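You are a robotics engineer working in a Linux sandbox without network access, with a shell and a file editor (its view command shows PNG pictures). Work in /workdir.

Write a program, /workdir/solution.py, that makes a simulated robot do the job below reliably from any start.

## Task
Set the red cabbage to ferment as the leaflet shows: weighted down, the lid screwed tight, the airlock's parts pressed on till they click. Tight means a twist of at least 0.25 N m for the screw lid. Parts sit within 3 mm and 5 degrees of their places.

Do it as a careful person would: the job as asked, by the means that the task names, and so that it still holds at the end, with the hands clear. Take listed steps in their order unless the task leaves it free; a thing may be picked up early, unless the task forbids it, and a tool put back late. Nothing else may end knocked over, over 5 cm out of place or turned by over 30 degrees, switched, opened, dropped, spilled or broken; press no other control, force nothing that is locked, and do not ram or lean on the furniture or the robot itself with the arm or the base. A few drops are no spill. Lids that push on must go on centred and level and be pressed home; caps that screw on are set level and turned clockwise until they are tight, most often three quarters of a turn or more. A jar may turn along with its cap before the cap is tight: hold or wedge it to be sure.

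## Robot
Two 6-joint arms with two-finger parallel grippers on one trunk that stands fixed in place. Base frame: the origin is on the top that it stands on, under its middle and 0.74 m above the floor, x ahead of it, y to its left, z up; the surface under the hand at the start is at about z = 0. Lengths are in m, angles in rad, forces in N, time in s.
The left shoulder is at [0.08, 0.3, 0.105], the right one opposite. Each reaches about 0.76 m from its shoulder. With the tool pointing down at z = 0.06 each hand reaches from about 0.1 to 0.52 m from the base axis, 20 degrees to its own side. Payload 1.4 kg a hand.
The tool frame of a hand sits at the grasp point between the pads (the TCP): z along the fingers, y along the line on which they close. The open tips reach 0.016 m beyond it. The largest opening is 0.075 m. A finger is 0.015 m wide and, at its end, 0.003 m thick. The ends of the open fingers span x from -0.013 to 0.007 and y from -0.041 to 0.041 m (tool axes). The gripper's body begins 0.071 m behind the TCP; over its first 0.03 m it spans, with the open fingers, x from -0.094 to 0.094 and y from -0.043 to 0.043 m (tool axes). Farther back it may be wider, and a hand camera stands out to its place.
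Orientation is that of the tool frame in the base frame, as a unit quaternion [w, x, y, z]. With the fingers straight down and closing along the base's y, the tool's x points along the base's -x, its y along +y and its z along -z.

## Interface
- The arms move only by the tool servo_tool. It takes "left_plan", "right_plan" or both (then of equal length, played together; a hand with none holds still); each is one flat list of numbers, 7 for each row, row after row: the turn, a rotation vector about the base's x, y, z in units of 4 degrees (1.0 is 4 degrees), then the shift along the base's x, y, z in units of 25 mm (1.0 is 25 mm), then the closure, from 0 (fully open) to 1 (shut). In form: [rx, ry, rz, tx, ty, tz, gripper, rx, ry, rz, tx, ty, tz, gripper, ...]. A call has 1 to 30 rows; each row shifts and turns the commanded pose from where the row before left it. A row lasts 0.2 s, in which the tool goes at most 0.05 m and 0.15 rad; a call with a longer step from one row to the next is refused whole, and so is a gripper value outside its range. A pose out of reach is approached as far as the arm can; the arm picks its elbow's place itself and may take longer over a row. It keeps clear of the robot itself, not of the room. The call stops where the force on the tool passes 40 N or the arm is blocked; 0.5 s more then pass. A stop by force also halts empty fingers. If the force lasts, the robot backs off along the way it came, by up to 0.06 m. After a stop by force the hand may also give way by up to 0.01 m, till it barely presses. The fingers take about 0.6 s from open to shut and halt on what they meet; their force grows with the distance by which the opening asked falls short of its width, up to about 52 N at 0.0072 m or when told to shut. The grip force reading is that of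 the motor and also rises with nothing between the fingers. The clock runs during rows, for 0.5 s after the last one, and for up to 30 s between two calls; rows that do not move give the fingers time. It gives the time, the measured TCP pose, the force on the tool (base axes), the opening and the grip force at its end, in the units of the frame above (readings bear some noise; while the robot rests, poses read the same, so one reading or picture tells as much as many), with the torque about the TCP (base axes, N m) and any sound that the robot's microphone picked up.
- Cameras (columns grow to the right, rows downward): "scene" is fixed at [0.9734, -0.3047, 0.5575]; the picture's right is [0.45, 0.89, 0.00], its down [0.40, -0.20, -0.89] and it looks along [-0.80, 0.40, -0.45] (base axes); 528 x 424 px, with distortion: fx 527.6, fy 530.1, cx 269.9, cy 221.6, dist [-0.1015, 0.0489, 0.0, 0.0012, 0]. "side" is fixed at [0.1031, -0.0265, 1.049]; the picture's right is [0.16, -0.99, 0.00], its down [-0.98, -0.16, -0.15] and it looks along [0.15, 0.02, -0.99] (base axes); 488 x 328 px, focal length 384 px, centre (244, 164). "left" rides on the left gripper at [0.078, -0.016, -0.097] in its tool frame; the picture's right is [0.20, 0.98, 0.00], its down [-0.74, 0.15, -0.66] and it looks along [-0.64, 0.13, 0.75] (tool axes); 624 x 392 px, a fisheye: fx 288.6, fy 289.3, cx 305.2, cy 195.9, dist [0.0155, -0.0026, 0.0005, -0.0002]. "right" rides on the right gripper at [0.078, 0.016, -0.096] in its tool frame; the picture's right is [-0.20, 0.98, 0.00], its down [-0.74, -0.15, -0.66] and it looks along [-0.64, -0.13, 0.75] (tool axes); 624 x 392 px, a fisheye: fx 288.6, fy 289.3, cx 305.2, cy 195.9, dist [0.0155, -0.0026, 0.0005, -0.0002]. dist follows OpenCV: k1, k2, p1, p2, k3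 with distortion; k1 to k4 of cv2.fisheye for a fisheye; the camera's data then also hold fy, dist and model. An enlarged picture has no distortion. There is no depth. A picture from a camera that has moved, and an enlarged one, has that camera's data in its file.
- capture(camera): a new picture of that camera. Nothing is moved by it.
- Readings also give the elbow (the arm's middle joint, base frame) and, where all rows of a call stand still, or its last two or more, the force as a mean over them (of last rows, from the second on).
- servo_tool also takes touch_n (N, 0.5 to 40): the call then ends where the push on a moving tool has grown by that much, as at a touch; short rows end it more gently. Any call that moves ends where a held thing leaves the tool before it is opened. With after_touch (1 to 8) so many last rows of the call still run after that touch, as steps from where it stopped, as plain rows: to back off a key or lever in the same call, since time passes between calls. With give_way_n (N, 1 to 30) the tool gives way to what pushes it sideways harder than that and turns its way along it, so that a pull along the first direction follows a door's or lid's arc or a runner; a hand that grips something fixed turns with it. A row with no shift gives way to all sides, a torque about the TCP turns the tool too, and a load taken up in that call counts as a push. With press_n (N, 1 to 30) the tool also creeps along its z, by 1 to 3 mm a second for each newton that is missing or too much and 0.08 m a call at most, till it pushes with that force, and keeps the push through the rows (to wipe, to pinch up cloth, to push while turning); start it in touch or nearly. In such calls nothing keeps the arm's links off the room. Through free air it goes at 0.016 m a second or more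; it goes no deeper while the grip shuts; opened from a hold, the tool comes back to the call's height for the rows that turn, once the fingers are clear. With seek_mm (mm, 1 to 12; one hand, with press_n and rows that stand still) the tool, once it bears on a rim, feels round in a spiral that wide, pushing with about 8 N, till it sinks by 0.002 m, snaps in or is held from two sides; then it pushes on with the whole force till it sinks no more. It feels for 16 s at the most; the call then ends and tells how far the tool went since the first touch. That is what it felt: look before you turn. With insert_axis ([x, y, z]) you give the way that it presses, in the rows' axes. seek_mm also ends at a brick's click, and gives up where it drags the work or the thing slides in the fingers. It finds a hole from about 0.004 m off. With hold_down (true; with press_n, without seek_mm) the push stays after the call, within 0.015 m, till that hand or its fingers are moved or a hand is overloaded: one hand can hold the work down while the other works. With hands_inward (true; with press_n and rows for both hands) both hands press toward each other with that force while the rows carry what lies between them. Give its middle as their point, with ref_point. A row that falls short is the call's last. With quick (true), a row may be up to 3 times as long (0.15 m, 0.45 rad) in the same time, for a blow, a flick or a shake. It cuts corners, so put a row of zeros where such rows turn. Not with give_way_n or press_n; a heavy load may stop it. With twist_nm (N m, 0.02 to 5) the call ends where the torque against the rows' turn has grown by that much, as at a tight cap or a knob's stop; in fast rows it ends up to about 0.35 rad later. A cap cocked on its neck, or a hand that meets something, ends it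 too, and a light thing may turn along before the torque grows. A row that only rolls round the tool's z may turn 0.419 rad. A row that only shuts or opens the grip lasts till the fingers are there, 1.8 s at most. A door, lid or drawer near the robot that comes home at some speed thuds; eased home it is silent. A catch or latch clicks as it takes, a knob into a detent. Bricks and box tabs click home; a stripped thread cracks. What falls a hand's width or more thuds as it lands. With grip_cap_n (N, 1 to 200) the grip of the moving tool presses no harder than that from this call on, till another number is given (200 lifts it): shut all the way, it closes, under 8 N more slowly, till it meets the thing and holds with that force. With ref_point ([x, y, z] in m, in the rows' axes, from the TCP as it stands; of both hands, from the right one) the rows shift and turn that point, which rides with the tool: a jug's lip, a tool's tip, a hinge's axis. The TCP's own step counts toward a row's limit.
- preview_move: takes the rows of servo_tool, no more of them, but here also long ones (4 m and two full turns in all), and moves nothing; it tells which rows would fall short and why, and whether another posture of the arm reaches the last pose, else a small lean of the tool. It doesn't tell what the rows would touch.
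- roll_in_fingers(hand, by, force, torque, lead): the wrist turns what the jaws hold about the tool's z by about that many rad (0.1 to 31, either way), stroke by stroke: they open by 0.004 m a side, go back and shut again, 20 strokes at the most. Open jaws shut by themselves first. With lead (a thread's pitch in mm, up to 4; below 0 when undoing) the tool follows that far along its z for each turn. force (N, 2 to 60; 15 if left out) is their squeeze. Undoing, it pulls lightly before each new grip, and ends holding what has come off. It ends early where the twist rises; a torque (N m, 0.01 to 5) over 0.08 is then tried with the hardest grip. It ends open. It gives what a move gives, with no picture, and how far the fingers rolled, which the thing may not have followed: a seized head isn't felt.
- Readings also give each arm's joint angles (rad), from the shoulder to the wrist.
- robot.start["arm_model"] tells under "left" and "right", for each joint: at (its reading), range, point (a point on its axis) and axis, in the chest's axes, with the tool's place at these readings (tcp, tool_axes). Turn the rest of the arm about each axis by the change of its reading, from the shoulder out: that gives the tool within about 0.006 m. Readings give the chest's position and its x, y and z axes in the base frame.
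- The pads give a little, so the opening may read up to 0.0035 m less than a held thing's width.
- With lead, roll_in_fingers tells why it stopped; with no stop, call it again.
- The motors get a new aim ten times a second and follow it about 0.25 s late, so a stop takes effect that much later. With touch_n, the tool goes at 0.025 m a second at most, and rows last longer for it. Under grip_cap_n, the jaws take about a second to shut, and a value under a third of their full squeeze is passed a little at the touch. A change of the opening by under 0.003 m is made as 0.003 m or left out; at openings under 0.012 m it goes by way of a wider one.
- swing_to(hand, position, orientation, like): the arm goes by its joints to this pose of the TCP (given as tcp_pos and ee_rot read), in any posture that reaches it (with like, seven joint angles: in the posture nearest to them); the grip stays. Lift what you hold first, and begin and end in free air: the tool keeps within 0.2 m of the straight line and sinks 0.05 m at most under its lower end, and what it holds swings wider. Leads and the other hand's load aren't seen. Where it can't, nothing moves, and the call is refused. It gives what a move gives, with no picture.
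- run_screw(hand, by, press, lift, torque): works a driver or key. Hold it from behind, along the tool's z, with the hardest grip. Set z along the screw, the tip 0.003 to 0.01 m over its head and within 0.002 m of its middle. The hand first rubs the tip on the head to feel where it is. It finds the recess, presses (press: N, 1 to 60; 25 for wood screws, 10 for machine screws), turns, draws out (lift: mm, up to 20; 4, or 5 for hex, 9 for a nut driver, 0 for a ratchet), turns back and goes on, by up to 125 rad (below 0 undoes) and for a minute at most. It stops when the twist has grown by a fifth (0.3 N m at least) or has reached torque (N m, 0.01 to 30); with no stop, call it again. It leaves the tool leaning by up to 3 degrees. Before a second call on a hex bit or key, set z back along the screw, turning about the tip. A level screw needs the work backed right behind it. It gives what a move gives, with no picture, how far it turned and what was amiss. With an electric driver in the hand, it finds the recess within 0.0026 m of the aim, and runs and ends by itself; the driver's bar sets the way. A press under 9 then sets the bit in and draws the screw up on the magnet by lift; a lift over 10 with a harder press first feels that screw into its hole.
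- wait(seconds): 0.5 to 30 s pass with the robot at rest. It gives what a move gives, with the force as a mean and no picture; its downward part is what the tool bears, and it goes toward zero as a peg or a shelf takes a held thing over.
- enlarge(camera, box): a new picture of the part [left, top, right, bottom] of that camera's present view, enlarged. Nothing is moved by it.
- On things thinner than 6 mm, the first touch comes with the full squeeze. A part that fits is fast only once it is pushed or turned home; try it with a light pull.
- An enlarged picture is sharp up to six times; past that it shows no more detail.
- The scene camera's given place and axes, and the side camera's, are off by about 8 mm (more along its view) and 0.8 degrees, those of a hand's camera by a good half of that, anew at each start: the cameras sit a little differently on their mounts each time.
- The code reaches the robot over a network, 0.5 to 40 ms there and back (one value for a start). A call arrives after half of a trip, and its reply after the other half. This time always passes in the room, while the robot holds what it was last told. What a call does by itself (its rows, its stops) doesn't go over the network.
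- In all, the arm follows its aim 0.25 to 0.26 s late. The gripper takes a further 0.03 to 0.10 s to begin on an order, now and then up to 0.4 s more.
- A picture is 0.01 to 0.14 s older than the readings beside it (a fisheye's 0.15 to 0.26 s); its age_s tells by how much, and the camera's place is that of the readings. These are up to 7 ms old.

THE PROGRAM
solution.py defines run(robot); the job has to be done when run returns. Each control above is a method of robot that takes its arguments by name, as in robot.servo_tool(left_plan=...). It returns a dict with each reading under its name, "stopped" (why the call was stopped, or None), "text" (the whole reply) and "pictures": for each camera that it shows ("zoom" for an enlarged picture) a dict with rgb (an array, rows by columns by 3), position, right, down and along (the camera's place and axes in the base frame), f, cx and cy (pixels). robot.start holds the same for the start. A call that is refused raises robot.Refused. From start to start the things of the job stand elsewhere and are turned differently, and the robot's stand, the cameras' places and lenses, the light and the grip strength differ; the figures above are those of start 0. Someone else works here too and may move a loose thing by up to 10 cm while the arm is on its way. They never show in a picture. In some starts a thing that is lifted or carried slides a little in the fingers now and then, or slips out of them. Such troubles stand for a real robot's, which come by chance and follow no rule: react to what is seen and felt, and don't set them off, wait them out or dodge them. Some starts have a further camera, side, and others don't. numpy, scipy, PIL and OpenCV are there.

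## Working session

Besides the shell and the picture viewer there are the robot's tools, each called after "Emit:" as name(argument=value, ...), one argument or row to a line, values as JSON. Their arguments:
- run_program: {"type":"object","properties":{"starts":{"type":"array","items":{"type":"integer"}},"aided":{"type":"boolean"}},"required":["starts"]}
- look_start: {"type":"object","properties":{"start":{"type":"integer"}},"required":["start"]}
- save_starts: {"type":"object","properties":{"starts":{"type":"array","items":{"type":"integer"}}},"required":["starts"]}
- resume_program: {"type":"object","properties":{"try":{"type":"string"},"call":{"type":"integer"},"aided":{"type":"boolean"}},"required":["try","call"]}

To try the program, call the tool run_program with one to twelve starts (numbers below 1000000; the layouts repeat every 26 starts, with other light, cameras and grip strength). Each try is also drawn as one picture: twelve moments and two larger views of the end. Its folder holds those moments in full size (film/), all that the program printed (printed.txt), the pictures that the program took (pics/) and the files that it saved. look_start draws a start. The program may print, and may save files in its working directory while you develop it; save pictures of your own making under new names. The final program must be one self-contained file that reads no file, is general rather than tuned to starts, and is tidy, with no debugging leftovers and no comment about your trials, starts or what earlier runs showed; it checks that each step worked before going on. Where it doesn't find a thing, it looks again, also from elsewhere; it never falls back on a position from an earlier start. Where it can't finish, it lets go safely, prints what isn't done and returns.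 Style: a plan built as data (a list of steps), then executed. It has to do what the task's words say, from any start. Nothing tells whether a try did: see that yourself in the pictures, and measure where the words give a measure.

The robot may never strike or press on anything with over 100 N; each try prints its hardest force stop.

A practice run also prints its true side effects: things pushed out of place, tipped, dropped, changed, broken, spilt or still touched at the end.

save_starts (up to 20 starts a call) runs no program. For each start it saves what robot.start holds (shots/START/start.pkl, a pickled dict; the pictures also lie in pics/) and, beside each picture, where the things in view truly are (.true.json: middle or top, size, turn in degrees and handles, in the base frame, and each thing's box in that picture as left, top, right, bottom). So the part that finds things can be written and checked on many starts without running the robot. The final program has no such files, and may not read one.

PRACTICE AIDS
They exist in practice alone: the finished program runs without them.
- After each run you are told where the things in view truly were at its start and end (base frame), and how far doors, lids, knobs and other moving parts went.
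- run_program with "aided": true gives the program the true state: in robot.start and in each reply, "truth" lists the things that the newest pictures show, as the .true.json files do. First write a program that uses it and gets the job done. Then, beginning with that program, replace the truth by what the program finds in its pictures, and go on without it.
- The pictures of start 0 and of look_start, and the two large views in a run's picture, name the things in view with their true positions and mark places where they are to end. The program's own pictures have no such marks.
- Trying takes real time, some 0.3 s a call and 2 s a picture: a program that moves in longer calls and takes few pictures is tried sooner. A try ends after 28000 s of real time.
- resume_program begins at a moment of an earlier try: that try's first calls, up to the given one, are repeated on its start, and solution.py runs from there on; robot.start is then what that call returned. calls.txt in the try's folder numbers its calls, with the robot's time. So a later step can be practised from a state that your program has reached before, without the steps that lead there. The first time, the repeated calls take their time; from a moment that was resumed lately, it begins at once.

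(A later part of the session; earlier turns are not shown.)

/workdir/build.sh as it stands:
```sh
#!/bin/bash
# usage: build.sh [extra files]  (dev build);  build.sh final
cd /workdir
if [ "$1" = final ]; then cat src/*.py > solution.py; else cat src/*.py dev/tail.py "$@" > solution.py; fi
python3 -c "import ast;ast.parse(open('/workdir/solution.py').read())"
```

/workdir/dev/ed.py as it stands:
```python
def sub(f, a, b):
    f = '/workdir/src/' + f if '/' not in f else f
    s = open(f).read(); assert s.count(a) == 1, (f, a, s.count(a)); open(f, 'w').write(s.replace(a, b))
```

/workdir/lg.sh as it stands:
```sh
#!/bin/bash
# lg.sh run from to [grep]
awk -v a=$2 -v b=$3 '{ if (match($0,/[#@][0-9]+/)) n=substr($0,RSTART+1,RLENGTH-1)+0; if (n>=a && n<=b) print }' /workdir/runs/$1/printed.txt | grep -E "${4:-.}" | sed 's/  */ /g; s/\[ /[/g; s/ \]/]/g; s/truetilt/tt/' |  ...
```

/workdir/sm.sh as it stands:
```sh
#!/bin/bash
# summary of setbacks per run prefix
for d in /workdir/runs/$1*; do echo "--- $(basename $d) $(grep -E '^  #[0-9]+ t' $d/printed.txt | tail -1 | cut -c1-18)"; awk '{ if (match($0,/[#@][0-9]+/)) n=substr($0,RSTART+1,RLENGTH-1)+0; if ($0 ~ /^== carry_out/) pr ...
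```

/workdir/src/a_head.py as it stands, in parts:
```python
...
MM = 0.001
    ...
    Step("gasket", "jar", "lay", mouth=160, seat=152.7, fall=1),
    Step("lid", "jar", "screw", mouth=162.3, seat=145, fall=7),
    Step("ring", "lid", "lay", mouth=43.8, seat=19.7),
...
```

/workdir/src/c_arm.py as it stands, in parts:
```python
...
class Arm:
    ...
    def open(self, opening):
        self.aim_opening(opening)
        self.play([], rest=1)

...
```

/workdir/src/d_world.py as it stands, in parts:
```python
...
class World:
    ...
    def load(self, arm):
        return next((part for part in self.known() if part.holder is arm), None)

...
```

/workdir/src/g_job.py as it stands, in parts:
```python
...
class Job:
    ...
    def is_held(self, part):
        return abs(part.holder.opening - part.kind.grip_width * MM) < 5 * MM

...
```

View /workdir/pics/m.png

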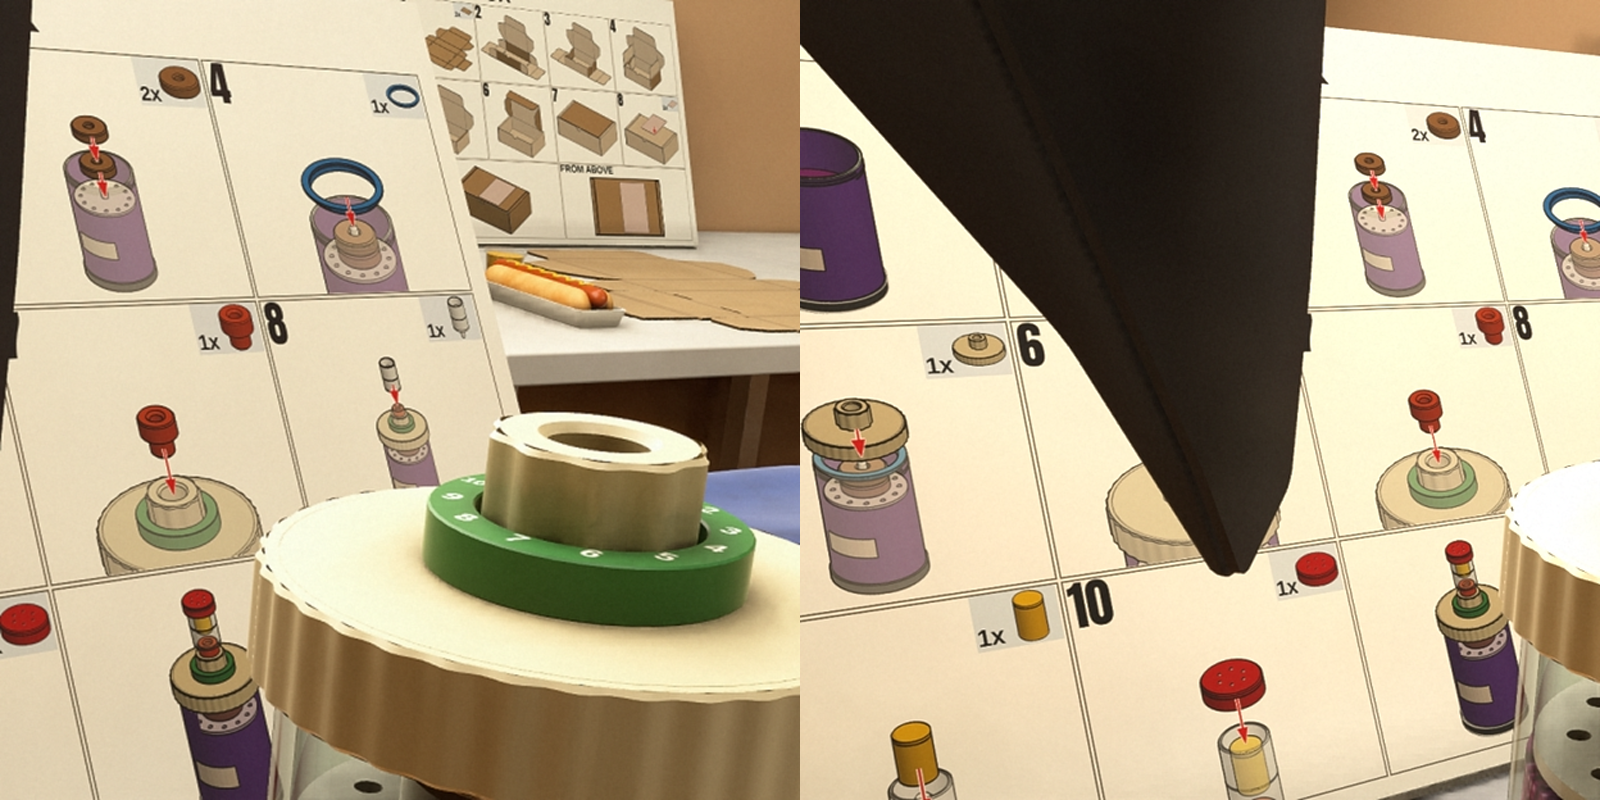

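```bash
cd /workdir && grep -h -o -E "\['[^]]*\]$" runs/016_start*/printed.txt | sort | uniq -c | sort -rn | cut -c1-300 | head; PYTHONPATH=dev python3 - <<'E'
from ed import sub
sub('g_job.py',"""        return abs(part.holder.opening - part.kind.grip_width * MM) < 5 * MM""","""        width = part.kind.grip_width
        return 0.6 * width < part.holder.opening / MM < width + 5   # rubber gives in the grip""")
sub('a_head.py','mouth=162.3, seat=145, fall=7','mouth=162.3, seat=147.2, fall=5')
E
cat > dev/x.py <<'E'
RESUME=('016_start7',268)
E
./build.sh dev/x.py; sed -n 266,271p runs/016_start7/calls.txt | cut -c1-150
```

```text
      2 ['stopped in row 9 (right hand): the torque grew by the amount asked; the commanded pose is now the measured one']
      1 ['stopped in row 8 (right hand): the torque grew by the amount asked; the commanded pose is now the measured one']
      1 ['stopped in row 7 (right hand): the torque grew by the amount asked; the commanded pose is now the measured one']
      1 ['stopped in row 11 (right hand): the torque grew by the amount asked; the commanded pose is now the measured one']
      1 ['heard: thud']
266 308.4 s servo_tool
267 308.4 s enlarge
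268 308.6 s enlarge
269 309.9 s preview_move
270 313.6 s servo_tool
271 317.1 s servo_tool
```

Emit:
resume_program(
  try="016_start7",
  call=268,
  aided=true,
)

```text
start 7: the program ran to its end; ended at 476 s after 152 calls; force stops 0; side effects: none; picture: runs/017_start7/film.png
truly, at the start (base frame, m): red cabbage jar middle [0.308, 0.053, 0.092], turned -88.0 degrees; press plate middle [0.378, 0.171, 0.034], turned -88.0 degrees; stoneware weight middle [0.391, 0.28, 0.02], turned -88.0 degrees; stoneware weight middle [0.306, 0.276, 0.02], turned -88.0 degrees; silicone gasket middle [0.228, 0.165, 0.017], turned -88.0 degrees; month ring middle [0.214, 0.275, 0.017], turned -88.0 degrees; airlock float middle [0.295, -0.247, 0.028], turned -88.0 degrees; screw lid middle [0.388, -0.198, 0.034], turned -88.0 degrees; rubber bung middle [0.213, -0.175, 0.039], turned -88.0 degrees; airlock cup middle [0.215, -0.232, 0.056], turned -88.0 degrees; airlock cap middle [0.287, -0.167, 0.018], turned -88.0 degrees; airlock block middle [0.214, -0.205, 0.026], turned -88.0 degrees; blue t-shirt middle [0.299, -0.528, 0.044], its own corners (two of the hem, then the upper outer ends) [[0.308, -0.622, 0.003], [0.281, -0.518, 0.002], [0.428, -0.609, 0.012], [0.24, -0.597, 0.001]], the middle of its top edge [0.332, -0.418, 0.005], 12% lying open; beech work board middle [0.309, 0.021, 0.006], turned -88.0 degrees; folded blue t-shirt middle [0.617, -0.511, 0.009], turned -1.0 degrees; folded blue t-shirt middle [0.622, -0.528, 0.029], turned 1.0 degrees
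truly, at the end (base frame, m): red cabbage jar middle [0.3, 0.05, 0.092], turned -99.0 degrees; press plate middle [0.3, 0.05, 0.146], turned -122.0 degrees; stoneware weight middle [0.301, 0.05, 0.151], turned -139.0 degrees; stoneware weight middle [0.301, 0.049, 0.136], turned -137.0 degrees; silicone gasket middle [0.3, 0.05, 0.17], turned -101.0 degrees; month ring middle [0.299, 0.049, 0.184], turned -161.0 degrees; airlock float middle [0.299, 0.049, 0.247], turned -50.0 degrees; screw lid middle [0.3, 0.05, 0.181], turned 174.0 degrees; rubber bung middle [0.3, 0.05, 0.202], turned -101.0 degrees; airlock cup middle [0.3, 0.049, 0.231], turned -19.0 degrees; airlock cap middle [0.3, 0.049, 0.265], turned -121.0 degrees; beech work board middle [0.309, 0.021, 0.006], turned -88.0 degrees; cabbage leaflet middle [0.613, 0.024, 0.133], turned -85.0 degrees; airlock block middle [0.217, -0.201, 0.026], turned -87.0 degrees
---------------------------------------------------------------------------------------------------------------------------------------------------------------------------------------------------------------------------------------------------------------------------------------------------------------------------------------------------------------------------------------------------------------------------------------------------------------------------------------------------------------------------------------------------------------------------------------------------------------------------------------------------------------------------------------------------------------------------------------------------------------------------------------------------------------------------------------------------------------------------------------------------------------------------------------------------------------------------------------------------------------------------------------------------------------------------------------------------------------------------------------------------------------------------------------------------------------------------------------------------------------------------------------------------------------------------------------------------------------------------------------------------------------------------------------------------------------------------------------------------------------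------------------------------------------------------------------------------------------------------------------------------------------------------------------------------------------------------------------------------------------------------------------------------------------------------------------------------------------------------------------------------------------------------------------------------------------------------------------------------------------------------------------------------------------------------------------------------------------------------------------------------------------------------------------------------------------------------------------------------------------------------------------------------------------------------------------------------------------------------------------------------------------------------------------------------------------------------------------------------------------------------------------------------------------------------------------------------------
```

```bash
cd /workdir; ./sm.sh 017; W=250 ./lg.sh 017_start7 280 420 '#|==' | grep -v preview | sed 's/ r\[[^]]*\]//; s/ T\[[^]]*\]//' | awk '/== (insert)/{p=1} /== carry_out/{p=0} p'
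```

```text
--- 017_start7   #418 t476/1235 r
bung@269 cup@309 float@350 cap@380 

== insert after #286 bung cpu 4
 #287 t337/717 r n4 d[0.1 0.1 -10.5] -> [301. 44.6 234.2] w23.2/31 F[1.2 2.9 10.2] 
 #290 t338/729 r n3 d[-0. 0.1 -7.6] -> [301. 44.6 229.6] w23.2/31 F[-0.8 -0.2 13.2] 
== press after #290 bung cpu 5
 #293 t340/742 r n4 d[-7.3 -10.5 -13.4] -> [300.9 44.5 226.4] w23.2/31 F[-3.9 -3.6 20.5] 
 #296 t342/754 r n4 d[-5.7 -8.1 -7.] -> [300.8 43.7 222.2] w23.2/30 F[-2.3 -3.5 18.6] 
 #299 t344/768 r n4 d[-5.8 -8.3 -6.3] -> [300.1 43.2 218.5] w23.2/31 F[-3.8 -3.1 21.8] 
 #302 t346/780 r n4 d[-5.9 -8.4 -5.6] -> [300.3 42.9 214.3] w23.2/32 F[0.5 1.7 24.9] ['heard: snap']
 #305 t348/796 r n5 d[24.6 35.4 29.3] -> [300.9 46.1 223.6] w23.2/31 F[-1.1 -0.8 5.6] 
== release after #305 bung cpu 8
 #306 t350/801 r n1 d[0. 0. 0.] -> [300.1 45.4 223.1] w38.2/0 F[2.6 3.3 4.4] 
 #307 t351/802 r n3 d[-0.5 -0.7 13.8] -> [302.4 47.3 235.6] w38.2/0 F[-3.8 -6.3 -5.9] 
== insert after #327 cup cpu 13
 #328 t378/872 r n4 d[-0. 0.2 -9.2] -> [304.1 46. 262.9] w32.5/21 F[3.2 7.3 4.9] 
 #331 t380/881 r n3 d[-0. 0.1 -7.3] -> [303.5 45.8 254.8] w32.5/21 F[3.6 5.7 5.2] 
== press after #331 cup cpu 13
 #334 t382/896 r n5 d[-9.1 -13.3 -17.6] -> [303. 45.4 251.6] w32.5/22 F[1.7 3.5 10.] 
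 #337 t385/914 r n4 d[-7.2 -10.5 -9.7] -> [302.5 43.8 249.7] w32.5/22 F[-1.4 0.1 9.2] 
 #340 t387/931 r n4 d[-7.5 -10.8 -8.6] -> [301.9 43.3 248.4] w32.5/22 F[0.6 3.4 15.9] 
 #343 t390/950 r n4 d[-7.7 -11.1 -7.5] -> [301.3 43. 245.7] w32.5/21 F[0.3 1.1 15.3] ['heard: snap']
 #346 t392/973 r n7 d[31.5 45.8 40.4] -> [302.8 45.5 252.5] w32.5/21 F[4.3 5.2 2.9] 
== release after #346 cup cpu 18
 #347 t394/979 r n1 d[0. 0. 0.] -> [302.5 45.8 251.7] w46.5/0 F[0.5 0. 0.] 
 #348 t396/982 r n7 d[-2.1 -2.9 41.8] -> [303.2 45.5 298.6] w46.5/0 F[2.9 3.3 3.6] 
== insert after #372 float cpu 23
 #373 t427/1049 r n4 d[-0. 0.1 -9.9] -> [301.2 45.7 296.5] w20.4/11 F[3.4 4.3 6.1] 
 #376 t428/1056 r n4 d[0. 0.1 -8.] -> [301.5 46. 288.4] w20.4/11 F[3.7 4.5 6.9] 
== lay after #376 float cpu 23
== release after #376 float cpu 23
 #377 t430/1059 r n1 d[0. 0. 0.] -> [301.9 46.1 288.1] w33.4/0 F[0.7 0.3 -0.2] 
 #378 t431/1060 r n3 d[-0.4 -0.5 12.1] -> [302.5 48.4 304.6] w33.4/0 F[-2. -5.6 -6.9] 
== insert after #397 cap cpu 28
 #398 t461/1130 r n4 d[-0.1 0.1 -9.1] -> [302.4 43.1 282.] w40.4/16 F[2.5 5.5 6.] 
 #401 t462/1142 r n2 d[-0. -0. 1.] -> [302.4 43.1 282.2] w40.4/17 F[1.2 2.9 3.1] 
== press after #401 cap cpu 28
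 #404 t464/1156 r n5 d[-9.3 -13.1 -17.9] -> [302.4 42.6 280.] w40.4/17 F[-2.7 -1. 4.7] 
 #407 t466/1171 r n4 d[-7.4 -10.4 -9.9] -> [300.8 40.9 277.2] w40.4/16 F[-0.4 1.9 12.3] ['heard: snap']
 #410 t469/1187 r n4 d[-7.6 -10.8 -8.8] -> [300.2 40.1 273.4] w40.4/17 F[1.1 2.3 15.1] 
 #413 t471/1209 r n4 d[-7.8 -11.1 -7.6] -> [298.3 37.3 266.8] w40.4/19 F[1.1 4.6 13.9] 
 #416 t474/1229 r n7 d[32.1 45.3 41.3] -> [297.6 38.2 272.5] w40.4/19 F[-0.4 -0.4 -9.] 
== release after #416 cap cpu 32
 #417 t475/1233 r n1 d[0. 0. 0.] -> [301.5 43.8 280.9] w53.2/0 F[-1.6 -0.8 -2.9] 
 #418 t476/1235 r n3 d[-0.8 -1.1 16.5] -> [302.9 45.2 301.3] w53.2/0 F[-3.4 -5.4 -7.7] 
```

View /workdir/runs/017_start7/film.png

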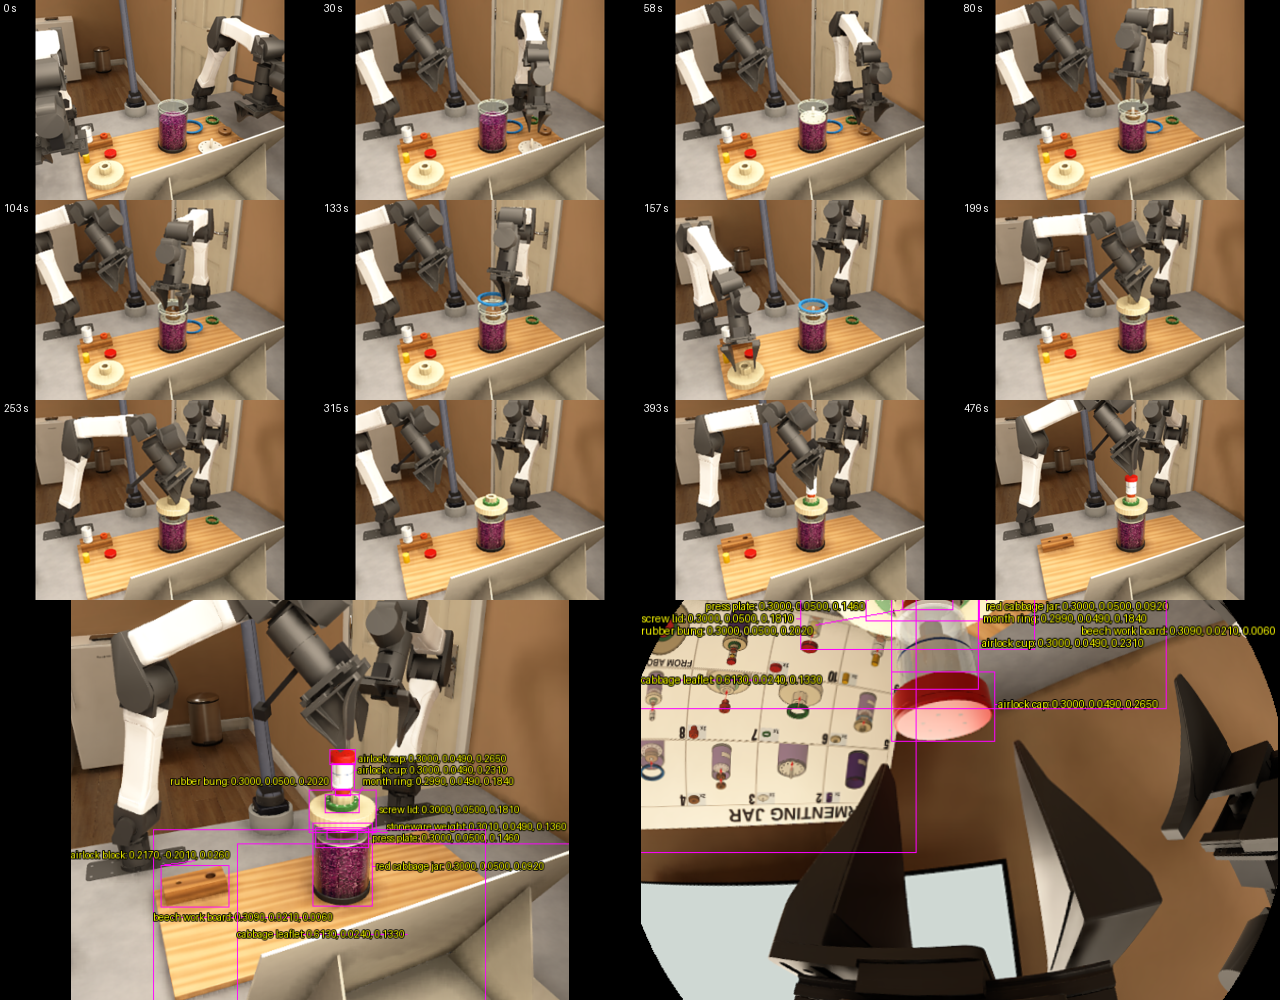

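```bash
cd /workdir && cat > dev/truth.py <<'E'
import sys,pickle,numpy as np
np.set_printoptions(precision=1,suppress=True,linewidth=200)
run,a,b=sys.argv[1],int(sys.argv[2]),int(sys.argv[3]); names=sys.argv[4:]
for n,name,k,r in pickle.load(open(f'/workdir/runs/{run}/calls.pkl','rb')):
    if a<=n<=b and name=='servo_tool':
        h='left' if 'left_plan' in k else 'right'
        s=' '.join(f"{nm}{[round(c*1e3) for c in t['centre']]}t{t['tilt']}" for nm in names for t in r.get('truth') or [] if nm in t['name'])
        print(n,h[0],np.array(r[h+'_tcp_pos'])*1e3,'F',r[h+'_wrist_force'],'w%.1f'%(r[h+'_width']*1e3),s,[l for l in r['text'].split('\n') if 'heard' in l] or '',(r['stopped'] or '')[:60])
E
python3 dev/truth.py 017_start7 284 307 bung jar; python3 dev/truth.py 017_start7 324 348 cup bung jar;python3 dev/truth.py 017_start7 370 378 float cup; python3 dev/truth.py 017_start7 394 420 cap cup jar; python3 -c "
import pickle
c=pickle.load(open('/workdir/runs/017_start7/calls.pkl','rb'))
r=[x for x in c if x[0]==302][0][3]; print({k:v for k,v in r.items() if k not in('truth',)})"
```

```text
285 r [300.   46.8 242.1] F [-3.0, -4.5, -5.2] w23.2 bung[299, 50, 219]t1 jar[300, 50, 92]t0  
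286 r [301.  46. 242.] F [-3.9, -4.9, -4.2] w23.2 bung[299, 50, 220]t1 jar[300, 50, 92]t0  
287 r [301.   44.6 234.2] F [1.2, 2.9, 10.2] w23.2 bung[299, 49, 212]t3 jar[300, 50, 92]t0  
290 r [301.   44.6 229.6] F [-0.8, -0.2, 13.2] w23.2 bung[299, 49, 209]t3 jar[300, 50, 92]t0  
293 r [300.9  44.5 226.4] F [-3.9, -3.6, 20.5] w23.2 bung[300, 50, 207]t3 jar[300, 50, 92]t0  
296 r [300.8  43.7 222.2] F [-2.3, -3.5, 18.6] w23.2 bung[300, 50, 207]t2 jar[300, 50, 92]t0  
299 r [300.1  43.2 218.5] F [-3.8, -3.1, 21.8] w23.2 bung[300, 50, 206]t2 jar[300, 50, 92]t0  
302 r [300.3  42.9 214.3] F [0.5, 1.7, 24.9] w23.2 bung[300, 50, 202]t1 jar[300, 50, 92]t0 ['heard: snap'] 
305 r [300.9  46.1 223.6] F [-1.1, -0.8, 5.6] w23.2 bung[300, 50, 202]t1 jar[300, 50, 92]t0  
306 r [300.1  45.4 223.1] F [2.6, 3.3, 4.4] w38.2 bung[300, 50, 202]t1 jar[300, 50, 92]t0  
307 r [302.4  47.3 235.6] F [-3.8, -6.3, -5.9] w38.2 bung[300, 50, 202]t1 jar[300, 50, 92]t0  
326 r [302.9  45.4 277.5] F [-4.1, -5.2, -5.6] w32.5 cup[300, 50, 257]t1 bung[300, 50, 202]t1 jar[300, 50, 92]t0  
327 r [303.8  45.1 275.7] F [-2.7, -2.0, -1.7] w32.5 cup[301, 49, 255]t1 bung[300, 50, 202]t1 jar[300, 50, 92]t0  
328 r [304.1  46.  262.9] F [3.2, 7.3, 4.9] w32.5 cup[301, 50, 241]t2 bung[300, 50, 202]t1 jar[300, 50, 92]t0  
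331 r [303.5  45.8 254.8] F [3.6, 5.7, 5.2] w32.5 cup[300, 50, 233]t2 bung[300, 50, 202]t1 jar[300, 50, 92]t0  
334 r [303.   45.4 251.6] F [1.7, 3.5, 10.0] w32.5 cup[300, 50, 232]t2 bung[300, 50, 202]t0 jar[300, 50, 92]t0  
337 r [302.5  43.8 249.7] F [-1.4, 0.1, 9.2] w32.5 cup[300, 50, 232]t2 bung[300, 50, 202]t0 jar[300, 50, 92]t0  
340 r [301.9  43.3 248.4] F [0.6, 3.4, 15.9] w32.5 cup[300, 50, 231]t2 bung[300, 50, 202]t0 jar[300, 50, 92]t0  
343 r [301.3  43.  245.7] F [0.3, 1.1, 15.3] w32.5 cup[300, 50, 231]t1 bung[300, 50, 202]t0 jar[300, 50, 92]t0 ['heard: snap'] 
346 r [302.8  45.5 252.5] F [4.3, 5.2, 2.9] w32.5 cup[300, 50, 231]t1 bung[300, 50, 202]t0 jar[300, 50, 92]t0  
347 r [302.5  45.8 251.7] F [0.5, 0.0, 0.0] w46.5 cup[300, 50, 231]t0 bung[300, 50, 202]t0 jar[300, 50, 92]t0  
348 r [303.2  45.5 298.6] F [2.9, 3.3, 3.6] w46.5 cup[300, 50, 231]t0 bung[300, 50, 202]t0 jar[300, 50, 92]t0  
370 r [300.6  43.7 306.8] F [4.4, 4.3, 6.1] w20.4 float[300, 48, 283]t2 cup[300, 50, 231]t0  
371 r [302.3  45.8 310.7] F [-2.8, -4.5, -6.2] w20.4 float[301, 50, 288]t1 cup[300, 50, 231]t0  
372 r [302.2  45.5 308.8] F [0.2, 0.7, 2.7] w20.4 float[301, 50, 286]t1 cup[300, 50, 231]t0  
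373 r [301.2  45.7 296.5] F [3.4, 4.3, 6.1] w20.4 float[301, 50, 273]t2 cup[300, 50, 231]t0  
376 r [301.5  46.  288.4] F [3.7, 4.5, 6.9] w20.4 float[301, 50, 265]t2 cup[300, 50, 231]t0  
377 r [301.9  46.1 288.1] F [0.7, 0.3, -0.2] w33.4 float[301, 51, 247]t0 cup[300, 50, 231]t0  
378 r [302.5  48.4 304.6] F [-2.0, -5.6, -6.9] w33.4 float[301, 51, 247]t0 cup[300, 50, 231]t0  
394 r [300.7  42.9 296.6] F [2.5, 4.4, 4.9] w40.4 cap[299, 50, 280]t0 cup[300, 50, 231]t0 jar[300, 50, 92]t0  
397 r [302.7  42.5 292. ] F [-0.4, 1.1, -1.2] w40.4 cap[301, 50, 275]t1 cup[300, 50, 231]t0 jar[300, 50, 92]t0  
398 r [302.4  43.1 282. ] F [2.5, 5.5, 6.0] w40.4 cap[301, 50, 266]t1 cup[300, 50, 231]t0 jar[300, 50, 92]t0  
401 r [302.4  43.1 282.2] F [1.2, 2.9, 3.1] w40.4 cap[301, 50, 266]t1 cup[300, 50, 231]t0 jar[300, 50, 92]t0  
404 r [302.4  42.6 280. ] F [-2.7, -1.0, 4.7] w40.4 cap[301, 50, 265]t0 cup[300, 50, 231]t0 jar[300, 50, 92]t0  
407 r [300.8  40.9 277.2] F [-0.4, 1.9, 12.3] w40.4 cap[300, 49, 264]t0 cup[300, 50, 231]t0 jar[300, 50, 92]t0 ['heard: snap'] 
410 r [300.2  40.1 273.4] F [1.1, 2.3, 15.1] w40.4 cap[300, 49, 264]t0 cup[300, 50, 231]t0 jar[300, 50, 92]t0  
413 r [298.3  37.3 266.8] F [1.1, 4.6, 13.9] w40.4 cap[299, 48, 264]t1 cup[299, 49, 231]t1 jar[300, 50, 92]t0  
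416 r [297.6  38.2 272.5] F [-0.4, -0.4, -9.0] w40.4 cap[297, 46, 265]t2 cup[298, 47, 231]t2 jar[299, 49, 93]t1  
417 r [301.5  43.8 280.9] F [-1.6, -0.8, -2.9] w53.2 cap[300, 49, 265]t0 cup[300, 49, 231]t0 jar[300, 50, 92]t0  
418 r [302.9  45.2 301.3] F [-3.4, -5.4, -7.7] w53.2 cap[300, 49, 265]t0 cup[300, 49, 231]t0 jar[300, 50, 92]t0  
{'stopped': None, 'text': "clock: 346.3\nleft_tcp_pos: [0.1689, 0.1869, 0.2406]\nleft_ee_rot: [0.257, 0.375, 0.883, -0.12]\nleft_wrist_force: [0.3, 0.3, -0.5]\nleft_torque: [-0.03, -0.04, -0.05]\nleft_width: 0.0748\nleft_finger_force: 0.1\nleft_joint angles: [0.771, -0.648, 0.0, 1.819, 1.396, 1.536, -0.021]\nleft_elbow: [-0.0401, 0.3969, 0.316]\nright_tcp_pos: [0.3003, 0.0429, 0.2143]\nright_ee_rot: [0.22, -0.443, 0.861, 0.117]\nright_wrist_force: [0.5, 1.7, 24.9]\nright_torque: [-0.01, -0.07, 0.05]\nright_width: 0.0232\nright_finger_force: 31.8\nright_joint angles: [0.958, 0.332, 0.0, 1.11, 1.196, 1.569, 0.009]\nright_elbow: [0.1211, -0.2129, 0.3549]\nright joints allow a turn about the tool's z of: [2.094, -2.094]\nchest position: [-0.0002, 0.0001, 0.105]\nchest axes: [[1.0, 0.0, 0.0002], [0.0, 1.0, 0.0], [-0.0002, 0.0, 1.0]]\nheard: snap", 'clock': 346.3, 'left_tcp_pos': [0.1689, 0.1869, 0.2406], 'left_ee_rot': [0.257, 0.375, 0.883, -0.12], 'left_wrist_force': [0.3, 0.3, -0.5], 'left_torque': [-0.03, -0.04, -0.05], 'left_width': 0.0748, 'left_finger_force': 0.1, 'left_joint angles': [0.771, -0.648, 0.0, 1.819, 1.396, 1.536, -0.021], 'left_elbow': [-0.0401, 0.3969, 0.316], 'right_tcp_pos': [0.3003, 0.0429, 0.2143], 'right_ee_rot': [0.22, -0.443, 0.861, 0.117], 'right_wrist_force': [0.5, 1.7, 24.9], 'right_torque': [-0.01, -0.07, 0.05], 'right_width': 0.0232, 'right_finger_force': 31.8, 'right_joint angles': [0.958, 0.332, 0.0, 1.11,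 1.196, 1.569, 0.009], 'right_elbow': [0.1211, -0.2129, 0.3549], "right joints allow a turn about the tool's z of": [2.094, -2.094], 'chest position': [-0.0002, 0.0001, 0.105], 'chest axes': [[1.0, 0.0, 0.0002], [0.0, 1.0, 0.0], [-0.0002, 0.0, 1.0]], 'heard': 'snap'}
```

```bash
cd /workdir && W=200 ./lg.sh 017_start7 276 420 '@|== (take|offer|insert|press|release)' | sed 's/ tw\[[^]]*\]\[[^]]*\]//; s/ yaw.*//'
```

```text
== offer after #278 bung cpu 3
 @280 l lid ok s0.79 x1 at[305.5 48.5 159.4] lean[0.4 -0.1] err[5.7 -1.5 0.3] tt 0
 @280 l bung ok s0.72 x1 at[302.6 46.5 228.2] lean[1. 1.1] err[4.9 -1.3 0.2] tt 1
 @281 r bung ok s0.44 x4 at[304. 46.5 228.5] lean[0.6 1.] err[6.2 -1.3 0.5] tt 1
 @281 r lid ok s0.70 x1 at[305.3 49. 159.4] lean[0.3 -0.1] err[5.4 -1. 0.3] tt 0
 @283 l lid ok s0.79 x0 at[305.3 49.1 159.4] lean[0.3 -0.1] err[5.4 -1. 0.3] tt 0
 @283 l bung ok s0.86 x0 at[306. 49.7 209.9] lean[0. 0.2] err[6. -1.2 0.9] tt 1
 @284 r bung ok s0.89 x8 at[305.6 49.6 209.] lean[0.3 -0.3] err[6.7 -1.4 1.] tt 1
 @284 r lid ok s0.68 x1 at[305.2 49. 159.4] lean[0.3 -0.1] err[5.3 -1. 0.3] tt 0
== insert after #286 bung cpu 4
 @288 l lid ok s0.76 x0 at[305.2 48.9 159.4] lean[0.3 -0.1] err[5.4 -1.1 0.3] tt 0
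 @288 l bung ok s0.89 x1 at[306.2 48.1 199.5] lean[-1.1 -1.9] err[7. -1.3 0.4] tt 3
 @289 r bung ok s0.92 x1 at[306.4 48.8 199.8] lean[-1. -2.4] err[7.1 -0.8 0.8] tt 3
 @289 r lid ok s0.67 x1 at[305.4 48.9 159.4] lean[0.3 -0.1] err[5.5 -1.1 0.3] tt 0
== press after #290 bung cpu 5
 @291 l lid ok s0.75 x0 at[305.4 48.9 159.4] lean[0.3 -0.1] err[5.5 -1.1 0.3] tt 0
 @291 l bung ok s0.91 x0 at[305.9 48.6 195.8] lean[-1.3 -2.6] err[6.7 -1. -0.2] tt 3
 @292 r bung ok s0.93 x0 at[306.3 48.8 196.1] lean[-1.3 -2.9] err[7. -0.9 0.] tt 3
 @292 r lid ok s0.67 x0 at[305.4 48.9 159.4] lean[0.3 -0.1] err[5.6 -1.1 0.3] tt 0
 @294 l lid ok s0.74 x0 at[305.5 48.9 159.4] lean[0.3 -0.1] err[5.6 -1.1 0.3] tt 0
 @294 l bung ok s0.88 x1 at[306.1 48.6 194.6] lean[-1. -2.3] err[5.8 -1.9 0.6] tt 3
 @295 r bung ok s0.93 x1 at[306.3 48.8 194.3] lean[-1.1 -2.3] err[6. -1.7 0.3] tt 2
 @295 r lid ok s0.67 x1 at[305.4 48.9 159.3] lean[0.3 -0.1] err[5.5 -1.2 0.2] tt 0
 @297 l lid ok s0.75 x0 at[305.5 48.8 159.3] lean[0.3 -0.1] err[5.6 -1.2 0.2] tt 0
 @297 l bung ok s0.87 x3 at[306.7 47.9 193.7] lean[-1. -2.] err[6.4 -2.6 -0.3] tt 2
 @298 r bung ok s0.93 x2 at[306.8 48. 193.3] lean[-0.9 -1.9] err[6.6 -2.4 -0.7] tt 2
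 @298 r lid ok s0.66 x4 at[305.4 48.6 159.2] lean[0.4 -0.1] err[5.6 -1.4 0.1] tt 0
 @300 l lid ok s0.74 x0 at[305.5 48.6 159.2] lean[0.4 -0.1] err[5.6 -1.4 0.1] tt 0
 @300 l bung ok s0.85 x4 at[306.3 48.1 193.3] lean[-1. -2.2] err[6.1 -2.4 0.3] tt 2
 @301 r bung ok s0.95 x3 at[305.6 48.1 192.4] lean[-0.7 -1.9] err[5.5 -2.3 -0.6] tt 2
 @301 r lid ok s0.67 x6 at[305.1 48.3 159.1] lean[0.4 -0.1] err[5.3 -1.7 0.] tt 0
 @303 l lid ok s0.73 x0 at[305.2 48.4 159.1] lean[0.4 -0.1] err[5.3 -1.6 0.] tt 0
 @303 l bung ok s0.81 x0 at[306.1 47.8 188.9] lean[-0.5 -1.] err[6. -2.4 -0.1] tt 1
 @304 r bung ok s0.93 x0 at[306.1 47.5 187.9] lean[-0.3 -0.8] err[6. -2.6 -1.1] tt 1
 @304 r lid ok s0.65 x4 at[305.1 48.1 159.1] lean[0.4 -0.] err[5.3 -2. -0.] tt 0
== release after #305 bung cpu 8
 @308 l lid ok s0.74 x0 at[305.2 48.2 159.1] lean[0.4 -0.] err[5.3 -1.8 -0.] tt 0
 @308 l bung ok s0.74 x0 at[305.4 48.3 189.] lean[-0. -0.4] err[5.4 -1.8 0.] tt 1
 @309 r lid MISS s0.61 x70 at[305.2 48.2 159.1] lean[0.4 -0.] err[5.3 -1.8 -0.] tt 0
 @309 r lid MISS s0.61 x26 at[305.2 48.2 159.1] lean[0.4 -0.] err[5.3 -1.8 -0.] tt 0
 @309 r bung MISS s0.84 x48 at[305.4 48.3 189.] lean[-0. -0.4] err[5.4 -1.8 0.] tt 1
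 @309 r bung ok s0.85 x14 at[307.9 52.6 192.9] lean[-0.3 -1.] err[7.8 2.4 3.9] tt 1
== take after #310 cup cpu 11
 @312 r cup ok s0.55 x2 at[219. -231.8 19.1] lean[0. 0.] err[3. -1.8 -0.4] tt 0
 @314 r cup ok s0.60 x1 at[219.5 -231.3 19.2] lean[0. 0.] err[3.5 -1.3 -0.3] tt 0
== offer after #317 cup cpu 11
 @319 l bung ok s0.93 x5 at[304.5 50. 192.3] lean[-0.2 -0.8] err[4.5 -0.2 3.3] tt 1
 @319 l cup ok s0.53 x2 at[304.7 46.7 240.1] lean[-0.6 2.] err[5.3 -1. 2.6] tt 1
 @320 r cup ok s0.60 x7 at[304.8 46.8 240.5] lean[-0.2 1.4] err[5.7 -1.3 2.] tt 1
 @320 r bung ok s0.85 x2 at[305.3 49.2 191.3] lean[-0.2 -0.8] err[5.3 -1. 2.3] tt 1
 @324 l bung ok s0.93 x0 at[305.2 49.2 191.2] lean[-0.1 -0.8] err[5.2 -1. 2.2] tt 1
 @324 l cup ok s0.56 x2 at[305.1 49. 224.3] lean[0.4 0.1] err[6.3 -2. 0.8] tt 0
 @325 r cup ok s0.60 x0 at[305.3 49.5 225.2] lean[0.4 -0.2] err[5.6 -1.6 1.7] tt 0
 @325 r bung ok s0.88 x1 at[305.5 48.8 191.2] lean[-0.2 -0.8] err[5.4 -1.4 2.2] tt 1
== insert after #327 cup cpu 13
 @329 l bung ok s0.85 x0 at[305.4 48.8 191.2] lean[-0.1 -0.8] err[5.4 -1.4 2.2] tt 1
 @329 l cup ok s0.44 x0 at[305.2 48.1 206.6] lean[1.4 1.3] err[5.1 -1. 2.1] tt 2
 @330 r cup ok s0.61 x0 at[305.3 48.4 206.5] lean[1.4 1.1] err[5.2 -0.9 2.] tt 2
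 @330 r bung ok s0.74 x0 at[305.3 48.8 191.2] lean[-0.2 -0.8] err[5.3 -1.3 2.2] tt 1
== press after #331 cup cpu 13
 @332 l bung ok s0.77 x0 at[305.3 48.9 191.1] lean[-0.1 -0.8] err[5.3 -1.3 2.1] tt 1
 @332 l cup ok s0.50 x0 at[304.6 48.4 198.6] lean[1.6 1.1] err[5.6 -0.9 2.1] tt 2
 @333 r cup ok s0.60 x0 at[305. 48.5 198.7] lean[1.6 1.] err[6. -0.9 2.1] tt 2
 @333 r bung ok s0.36 x2 at[305.2 49. 191.2] lean[-0.2 -0.9] err[5.2 -1.2 2.2] tt 1
 @335 l bung ok s0.58 x2 at[305.1 49.1 191.2] lean[-0.1 -0.8] err[5.1 -1.1 2.2] tt 0
 @335 l cup ok s0.47 x1 at[304.7 48.5 197.1] lean[1.2 0.8] err[5.5 -1. 1.6] tt 2
 @336 r cup ok s0.62 x1 at[305. 48.4 197.] lean[1.4 0.9] err[5.9 -1. 1.5] tt 2
 @336 r bung MISS s0.25 x1 at[304.9 49.2 191.2] lean[-0.1 -0.8] err[4.9 -1. 2.2] tt 0
 @336 r bung MISS s0.24 x0 at[304.9 49.2 191.2] lean[-0.1 -0.8] err[4.9 -1. 2.2] tt 0
 @338 l bung ok s0.62 x1 at[304.9 49.2 191.1] lean[-0. -0.7] err[4.9 -1. 2.1] tt 0
 @338 l cup ok s0.45 x2 at[304.7 48.2 196.8] lean[1.1 0.7] err[5.4 -1.3 1.3] tt 2
 @339 r cup ok s0.63 x2 at[305.1 47.8 196.4] lean[1.3 0.9] err[5.9 -1.6 0.8] tt 2
 @339 r bung MISS s0.19 x2 at[304.6 49.2 191.1] lean[-0. -0.7] err[4.6 -1. 2.1] tt 0
 @339 r bung MISS s0.22 x2 at[304.6 49.2 191.1] lean[-0. -0.7] err[4.6 -1. 2.1] tt 0
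 @341 l bung ok s0.54 x0 at[304.7 49. 191.1] lean[-0. -0.7] err[4.7 -1.1 2.1] tt 0
 @341 l cup ok s0.47 x1 at[304.2 48.1 196.5] lean[1.4 0.8] err[5.1 -1.4 2.] tt 2
 @342 r cup ok s0.63 x1 at[304.6 47.4 196.1] lean[1.5 0.9] err[5.5 -2. 1.6] tt 2
 @342 r bung MISS s0.15 x5 at[304.5 49. 191.] lean[0. -0.7] err[4.5 -1.2 2.] tt 0
 @342 r bung MISS s0.14 x5 at[304.5 49. 191.] lean[0. -0.7] err[4.5 -1.2 2.] tt 0
 @344 l bung ok s0.43 x1 at[304.5 48.9 191.] lean[0.1 -0.7] err[4.5 -1.2 2.] tt 0
 @344 l cup ok s0.46 x2 at[304.3 48.4 195.7] lean[1.2 0.4] err[5. -1.4 1.2] tt 1
 @345 r cup ok s0.63 x2 at[304.3 47.4 195.2] lean[1.3 0.6] err[5.1 -2.2 0.7] tt 1
 @345 r bung MISS s0.21 x35 at[304.2 48.9 191.] lean[0.1 -0.6] err[4.2 -1.3 2.] tt 0
 @345 r bung MISS s0.20 x2 at[304.2 48.9 191.] lean[0.1 -0.6] err[4.2 -1.3 2.] tt 0
== release after #346 cup cpu 18
 @349 l bung ok s0.33 x2 at[304.2 49.1 191.] lean[0.2 -0.7] err[4.2 -1. 2.] tt 0
 @349 l cup ok s0.54 x0 at[303.9 49.3 196.1] lean[0.4 0.1] err[4.2 -0.7 1.6] tt 0
 @350 r bung MISS s0.31 x8 at[304. 49.3 191.] lean[0.2 -0.7] err[4. -0.8 2.] tt 0
 @350 r bung MISS s0.34 x1 at[304. 49.3 191.] lean[0.2 -0.7] err[4. -0.8 2.] tt 0
 @350 r cup ok s0.63 x7 at[305.1 49.3 196.3] lean[0.3 -0.2] err[5.3 -0.8 1.8] tt 0
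== take after #351 float cpu 21
 @353 r float ok s0.84 x1 at[298.2 -249.7 12.] lean[0. 0.] err[3.2 -2.7 -0.5] tt 0
 @355 r float ok s0.71 x2 at[297.9 -249.6 12.1] lean[0. 0.] err[2.9 -2.6 -0.4] tt 0
== offer after #360 float cpu 21
 @362 l cup ok s0.56 x0 at[304.6 49.4 196.2] lean[0.4 -0.2] err[4.8 -0.7 1.7] tt 0
 @362 l float ok s0.86 x1 at[304.1 48.4 293.1] lean[1. 0.5] err[6.3 -1.5 1.5] tt 1
 @363 r float ok s0.92 x5 at[304.3 48.2 292.8] lean[0.4 -0.1] err[6.4 -1.8 1.3] tt 1
 @363 r cup ok s0.67 x1 at[304.9 48.6 195.9] lean[0.4 -0.2] err[5.1 -1.5 1.4] tt 0
 @366 l cup ok s0.57 x0 at[304.8 48.8 195.8] lean[0.4 -0.2] err[5.1 -1.4 1.3] tt 0
 @366 l float ok s0.90 x1 at[305.2 47.9 277.8] lean[-0. 0.6] err[4.2 -0.9 1.3] tt 1
 @367 r float ok s0.94 x2 at[305.9 48.6 278.1] lean[-0.4 -0.] err[4.8 -0.4 1.6] tt 1
 @367 r cup ok s0.64 x1 at[304.3 49. 195.9] lean[0.4 -0.2] err[4.6 -1.2 1.4] tt 0
== insert after #372 float cpu 23
 @374 l cup ok s0.59 x0 at[304.3 49.1 195.9] lean[0.4 -0.2] err[4.5 -1. 1.4] tt 0
 @374 l float ok s0.77 x1 at[304.8 47.6 259.2] lean[0.6 2.5] err[3.9 -1.7 1.7] tt 2
 @375 r float ok s0.76 x4 at[305. 48.2 259.7] lean[0.1 1.2] err[4.1 -1.4 2.2] tt 2
 @375 r cup ok s0.64 x0 at[304.3 48.8 195.8] lean[0.4 -0.2] err[4.6 -1.3 1.3] tt 0
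== release after #376 float cpu 23
 @379 l cup ok s0.53 x0 at[304.1 49.1 195.8] lean[0.4 -0.2] err[4.4 -1.1 1.3] tt 0
 @379 l float ok s0.64 x19 at[305.6 49.2 239.7] lean[2.1 -1.6] err[5.2 -2.2 8.2] tt 0
 @380 r cup ok s0.62 x1 at[304.2 48.9 195.8] lean[0.4 -0.2] err[4.5 -1.2 1.3] tt 0
 @380 r float MISS s0.32 x14 at[305.6 49.2 239.7] lean[2.1 -1.5] err[5.1 -2.3 8.1] tt 0
 @380 r float ok s0.66 x16 at[302.8 47.9 235.7] lean[1.2 -0.9] err[2.1 -3.3 4.2] tt 0
== take after #381 cap cpu 25
 @384 r cap ok s0.85 x0 at[290.4 -168.5 12.] lean[0. 0.] err[3.4 -1.5 -0.1] tt 0
 @386 r cap ok s0.85 x0 at[290.1 -168.3 12.] lean[0. 0.] err[3.1 -1.3 -0.1] tt 0
== offer after #389 cap cpu 26
 @392 l cup ok s0.52 x8 at[304.3 48.3 193.3] lean[0.4 -0.2] err[4.6 -1.8 -1.2] tt 0
 @392 l cap ok s0.79 x6 at[299.1 46.5 286.8] lean[-0.1 1.3] err[4.1 -3.3 0.7] tt 1
 @393 r cap ok s0.91 x3 at[299.7 47.4 287.3] lean[0.2 0.8] err[4.7 -2.5 0.2] tt 1
 @393 r cup ok s0.66 x2 at[304.7 48.2 193.5] lean[0.4 -0.2] err[5. -2. -1.] tt 0
 @395 l cup ok s0.53 x1 at[304.5 48.7 193.6] lean[0.4 -0.3] err[4.8 -1.5 -0.9] tt 0
 @395 l cap ok s0.73 x6 at[304. 47.1 273.9] lean[-0.1 0.7] err[5. -2.8 -0.2] tt 0
 @396 r cap ok s0.93 x1 at[304.5 47.4 274.5] lean[0. 0.2] err[5.5 -2.6 0.4] tt 0
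 @396 r cup ok s0.64 x2 at[305.3 48. 193.8] lean[0.4 -0.2] err[5.6 -2.2 -0.7] tt 0
== insert after #397 cap cpu 28
 @399 l cup ok s0.53 x2 at[305. 48.4 193.9] lean[0.5 -0.2] err[5.2 -1.8 -0.6] tt 0
 @399 l cap ok s0.83 x0 at[305.4 48.4 260.] lean[0.6 0.6] err[4.5 -1.6 -0.1] tt 1
 @400 r cap ok s0.93 x0 at[305.9 48.4 260.2] lean[0.6 0.4] err[4.9 -1.6 0.1] tt 1
 @400 r cup ok s0.60 x1 at[304.8 48.6 193.9] lean[0.5 -0.2] err[5.1 -1.6 -0.6] tt 0
== press after #401 cap cpu 28
 @402 l cup ok s0.54 x1 at[304.6 48.9 194.] lean[0.5 -0.2] err[4.9 -1.3 -0.5] tt 0
 @402 l cap ok s0.84 x0 at[305.4 48.6 260.] lean[0.6 0.5] err[4.5 -1.3 -0.1] tt 1
 @403 r cap ok s0.93 x0 at[305.8 48.7 260.1] lean[0.6 0.3] err[4.9 -1.3 0.] tt 1
 @403 r cup ok s0.60 x0 at[304.5 48.9 194.] lean[0.5 -0.2] err[4.8 -1.2 -0.5] tt 0
 @405 l cup ok s0.56 x0 at[304.3 49. 194.1] lean[0.5 -0.2] err[4.6 -1.1 -0.4] tt 0
 @405 l cap ok s0.82 x1 at[305.4 48.5 259.5] lean[0.3 0.] err[4.5 -1.5 0.4] tt 0
 @406 r cap ok s0.93 x0 at[305.8 48.3 259.8] lean[0.4 0.] err[4.9 -1.7 0.7] tt 0
 @406 r cup ok s0.61 x1 at[304.3 49. 194.1] lean[0.5 -0.2] err[4.6 -1.2 -0.4] tt 0
 @408 l cup ok s0.56 x1 at[304.1 49.1 194.1] lean[0.5 -0.2] err[4.4 -1.1 -0.4] tt 0
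 @408 l cap ok s0.76 x2 at[304.5 48.6 258.4] lean[0.2 -0.3] err[4.5 -0.5 0.3] tt 0
 @409 r cap ok s0.93 x0 at[304.8 48.3 257.7] lean[0.2 -0.1] err[4.9 -0.7 -0.4] tt 0
 @409 r cup ok s0.62 x2 at[304. 48.6 194.] lean[0.5 -0.2] err[4.3 -1.6 -0.5] tt 0
 @411 l cup ok s0.55 x1 at[303.8 48.8 194.1] lean[0.5 -0.3] err[4.1 -1.4 -0.4] tt 0
 @411 l cap ok s0.83 x3 at[304.1 48.4 258.3] lean[0.2 -0.4] err[4.2 -0.7 0.2] tt 0
 @412 r cap ok s0.92 x1 at[304.5 48.2 258.1] lean[0.2 -0.2] err[4.5 -0.8 -0.] tt 0
 @412 r cup ok s0.62 x1 at[303.8 48.5 194.] lean[0.5 -0.3] err[4.1 -1.6 -0.5] tt 0
 @414 l cup ok s0.54 x6 at[303.4 48.4 194.1] lean[0.4 -0.3] err[4.7 -0.8 -0.4] tt 1
 @414 l cap ok s0.79 x11 at[302.8 47.6 258.2] lean[0.2 -0.5] err[3.9 -0.5 0.1] tt 1
 @415 r cap ok s0.94 x12 at[303.1 47.5 258.4] lean[0. -0.5] err[4.1 -0.6 0.3] tt 1
 @415 r cup ok s0.63 x2 at[303.2 48.2 194.] lean[0.4 -0.3] err[4.5 -1. -0.5] tt 1
== release after #416 cap cpu 32
 @419 l cup ok s0.57 x1 at[303.4 48.7 194.1] lean[0.4 -0.3] err[3.6 -0.5 -0.4] tt 0
 @419 l cap ok s0.86 x0 at[303.6 48.7 258.4] lean[0.4 -0.2] err[3.6 -0.3 -0.7] tt 0
 @420 r cup ok s0.53 x12 at[303.4 49.9 194.2] lean[0.4 -0.3] err[3.7 0.7 -0.3] tt 0
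 @420 r cap ok s0.89 x1 at[303.9 49.4 258.8] lean[0.2 -0.3] err[3.9 0.4 -0.3] tt 0
```

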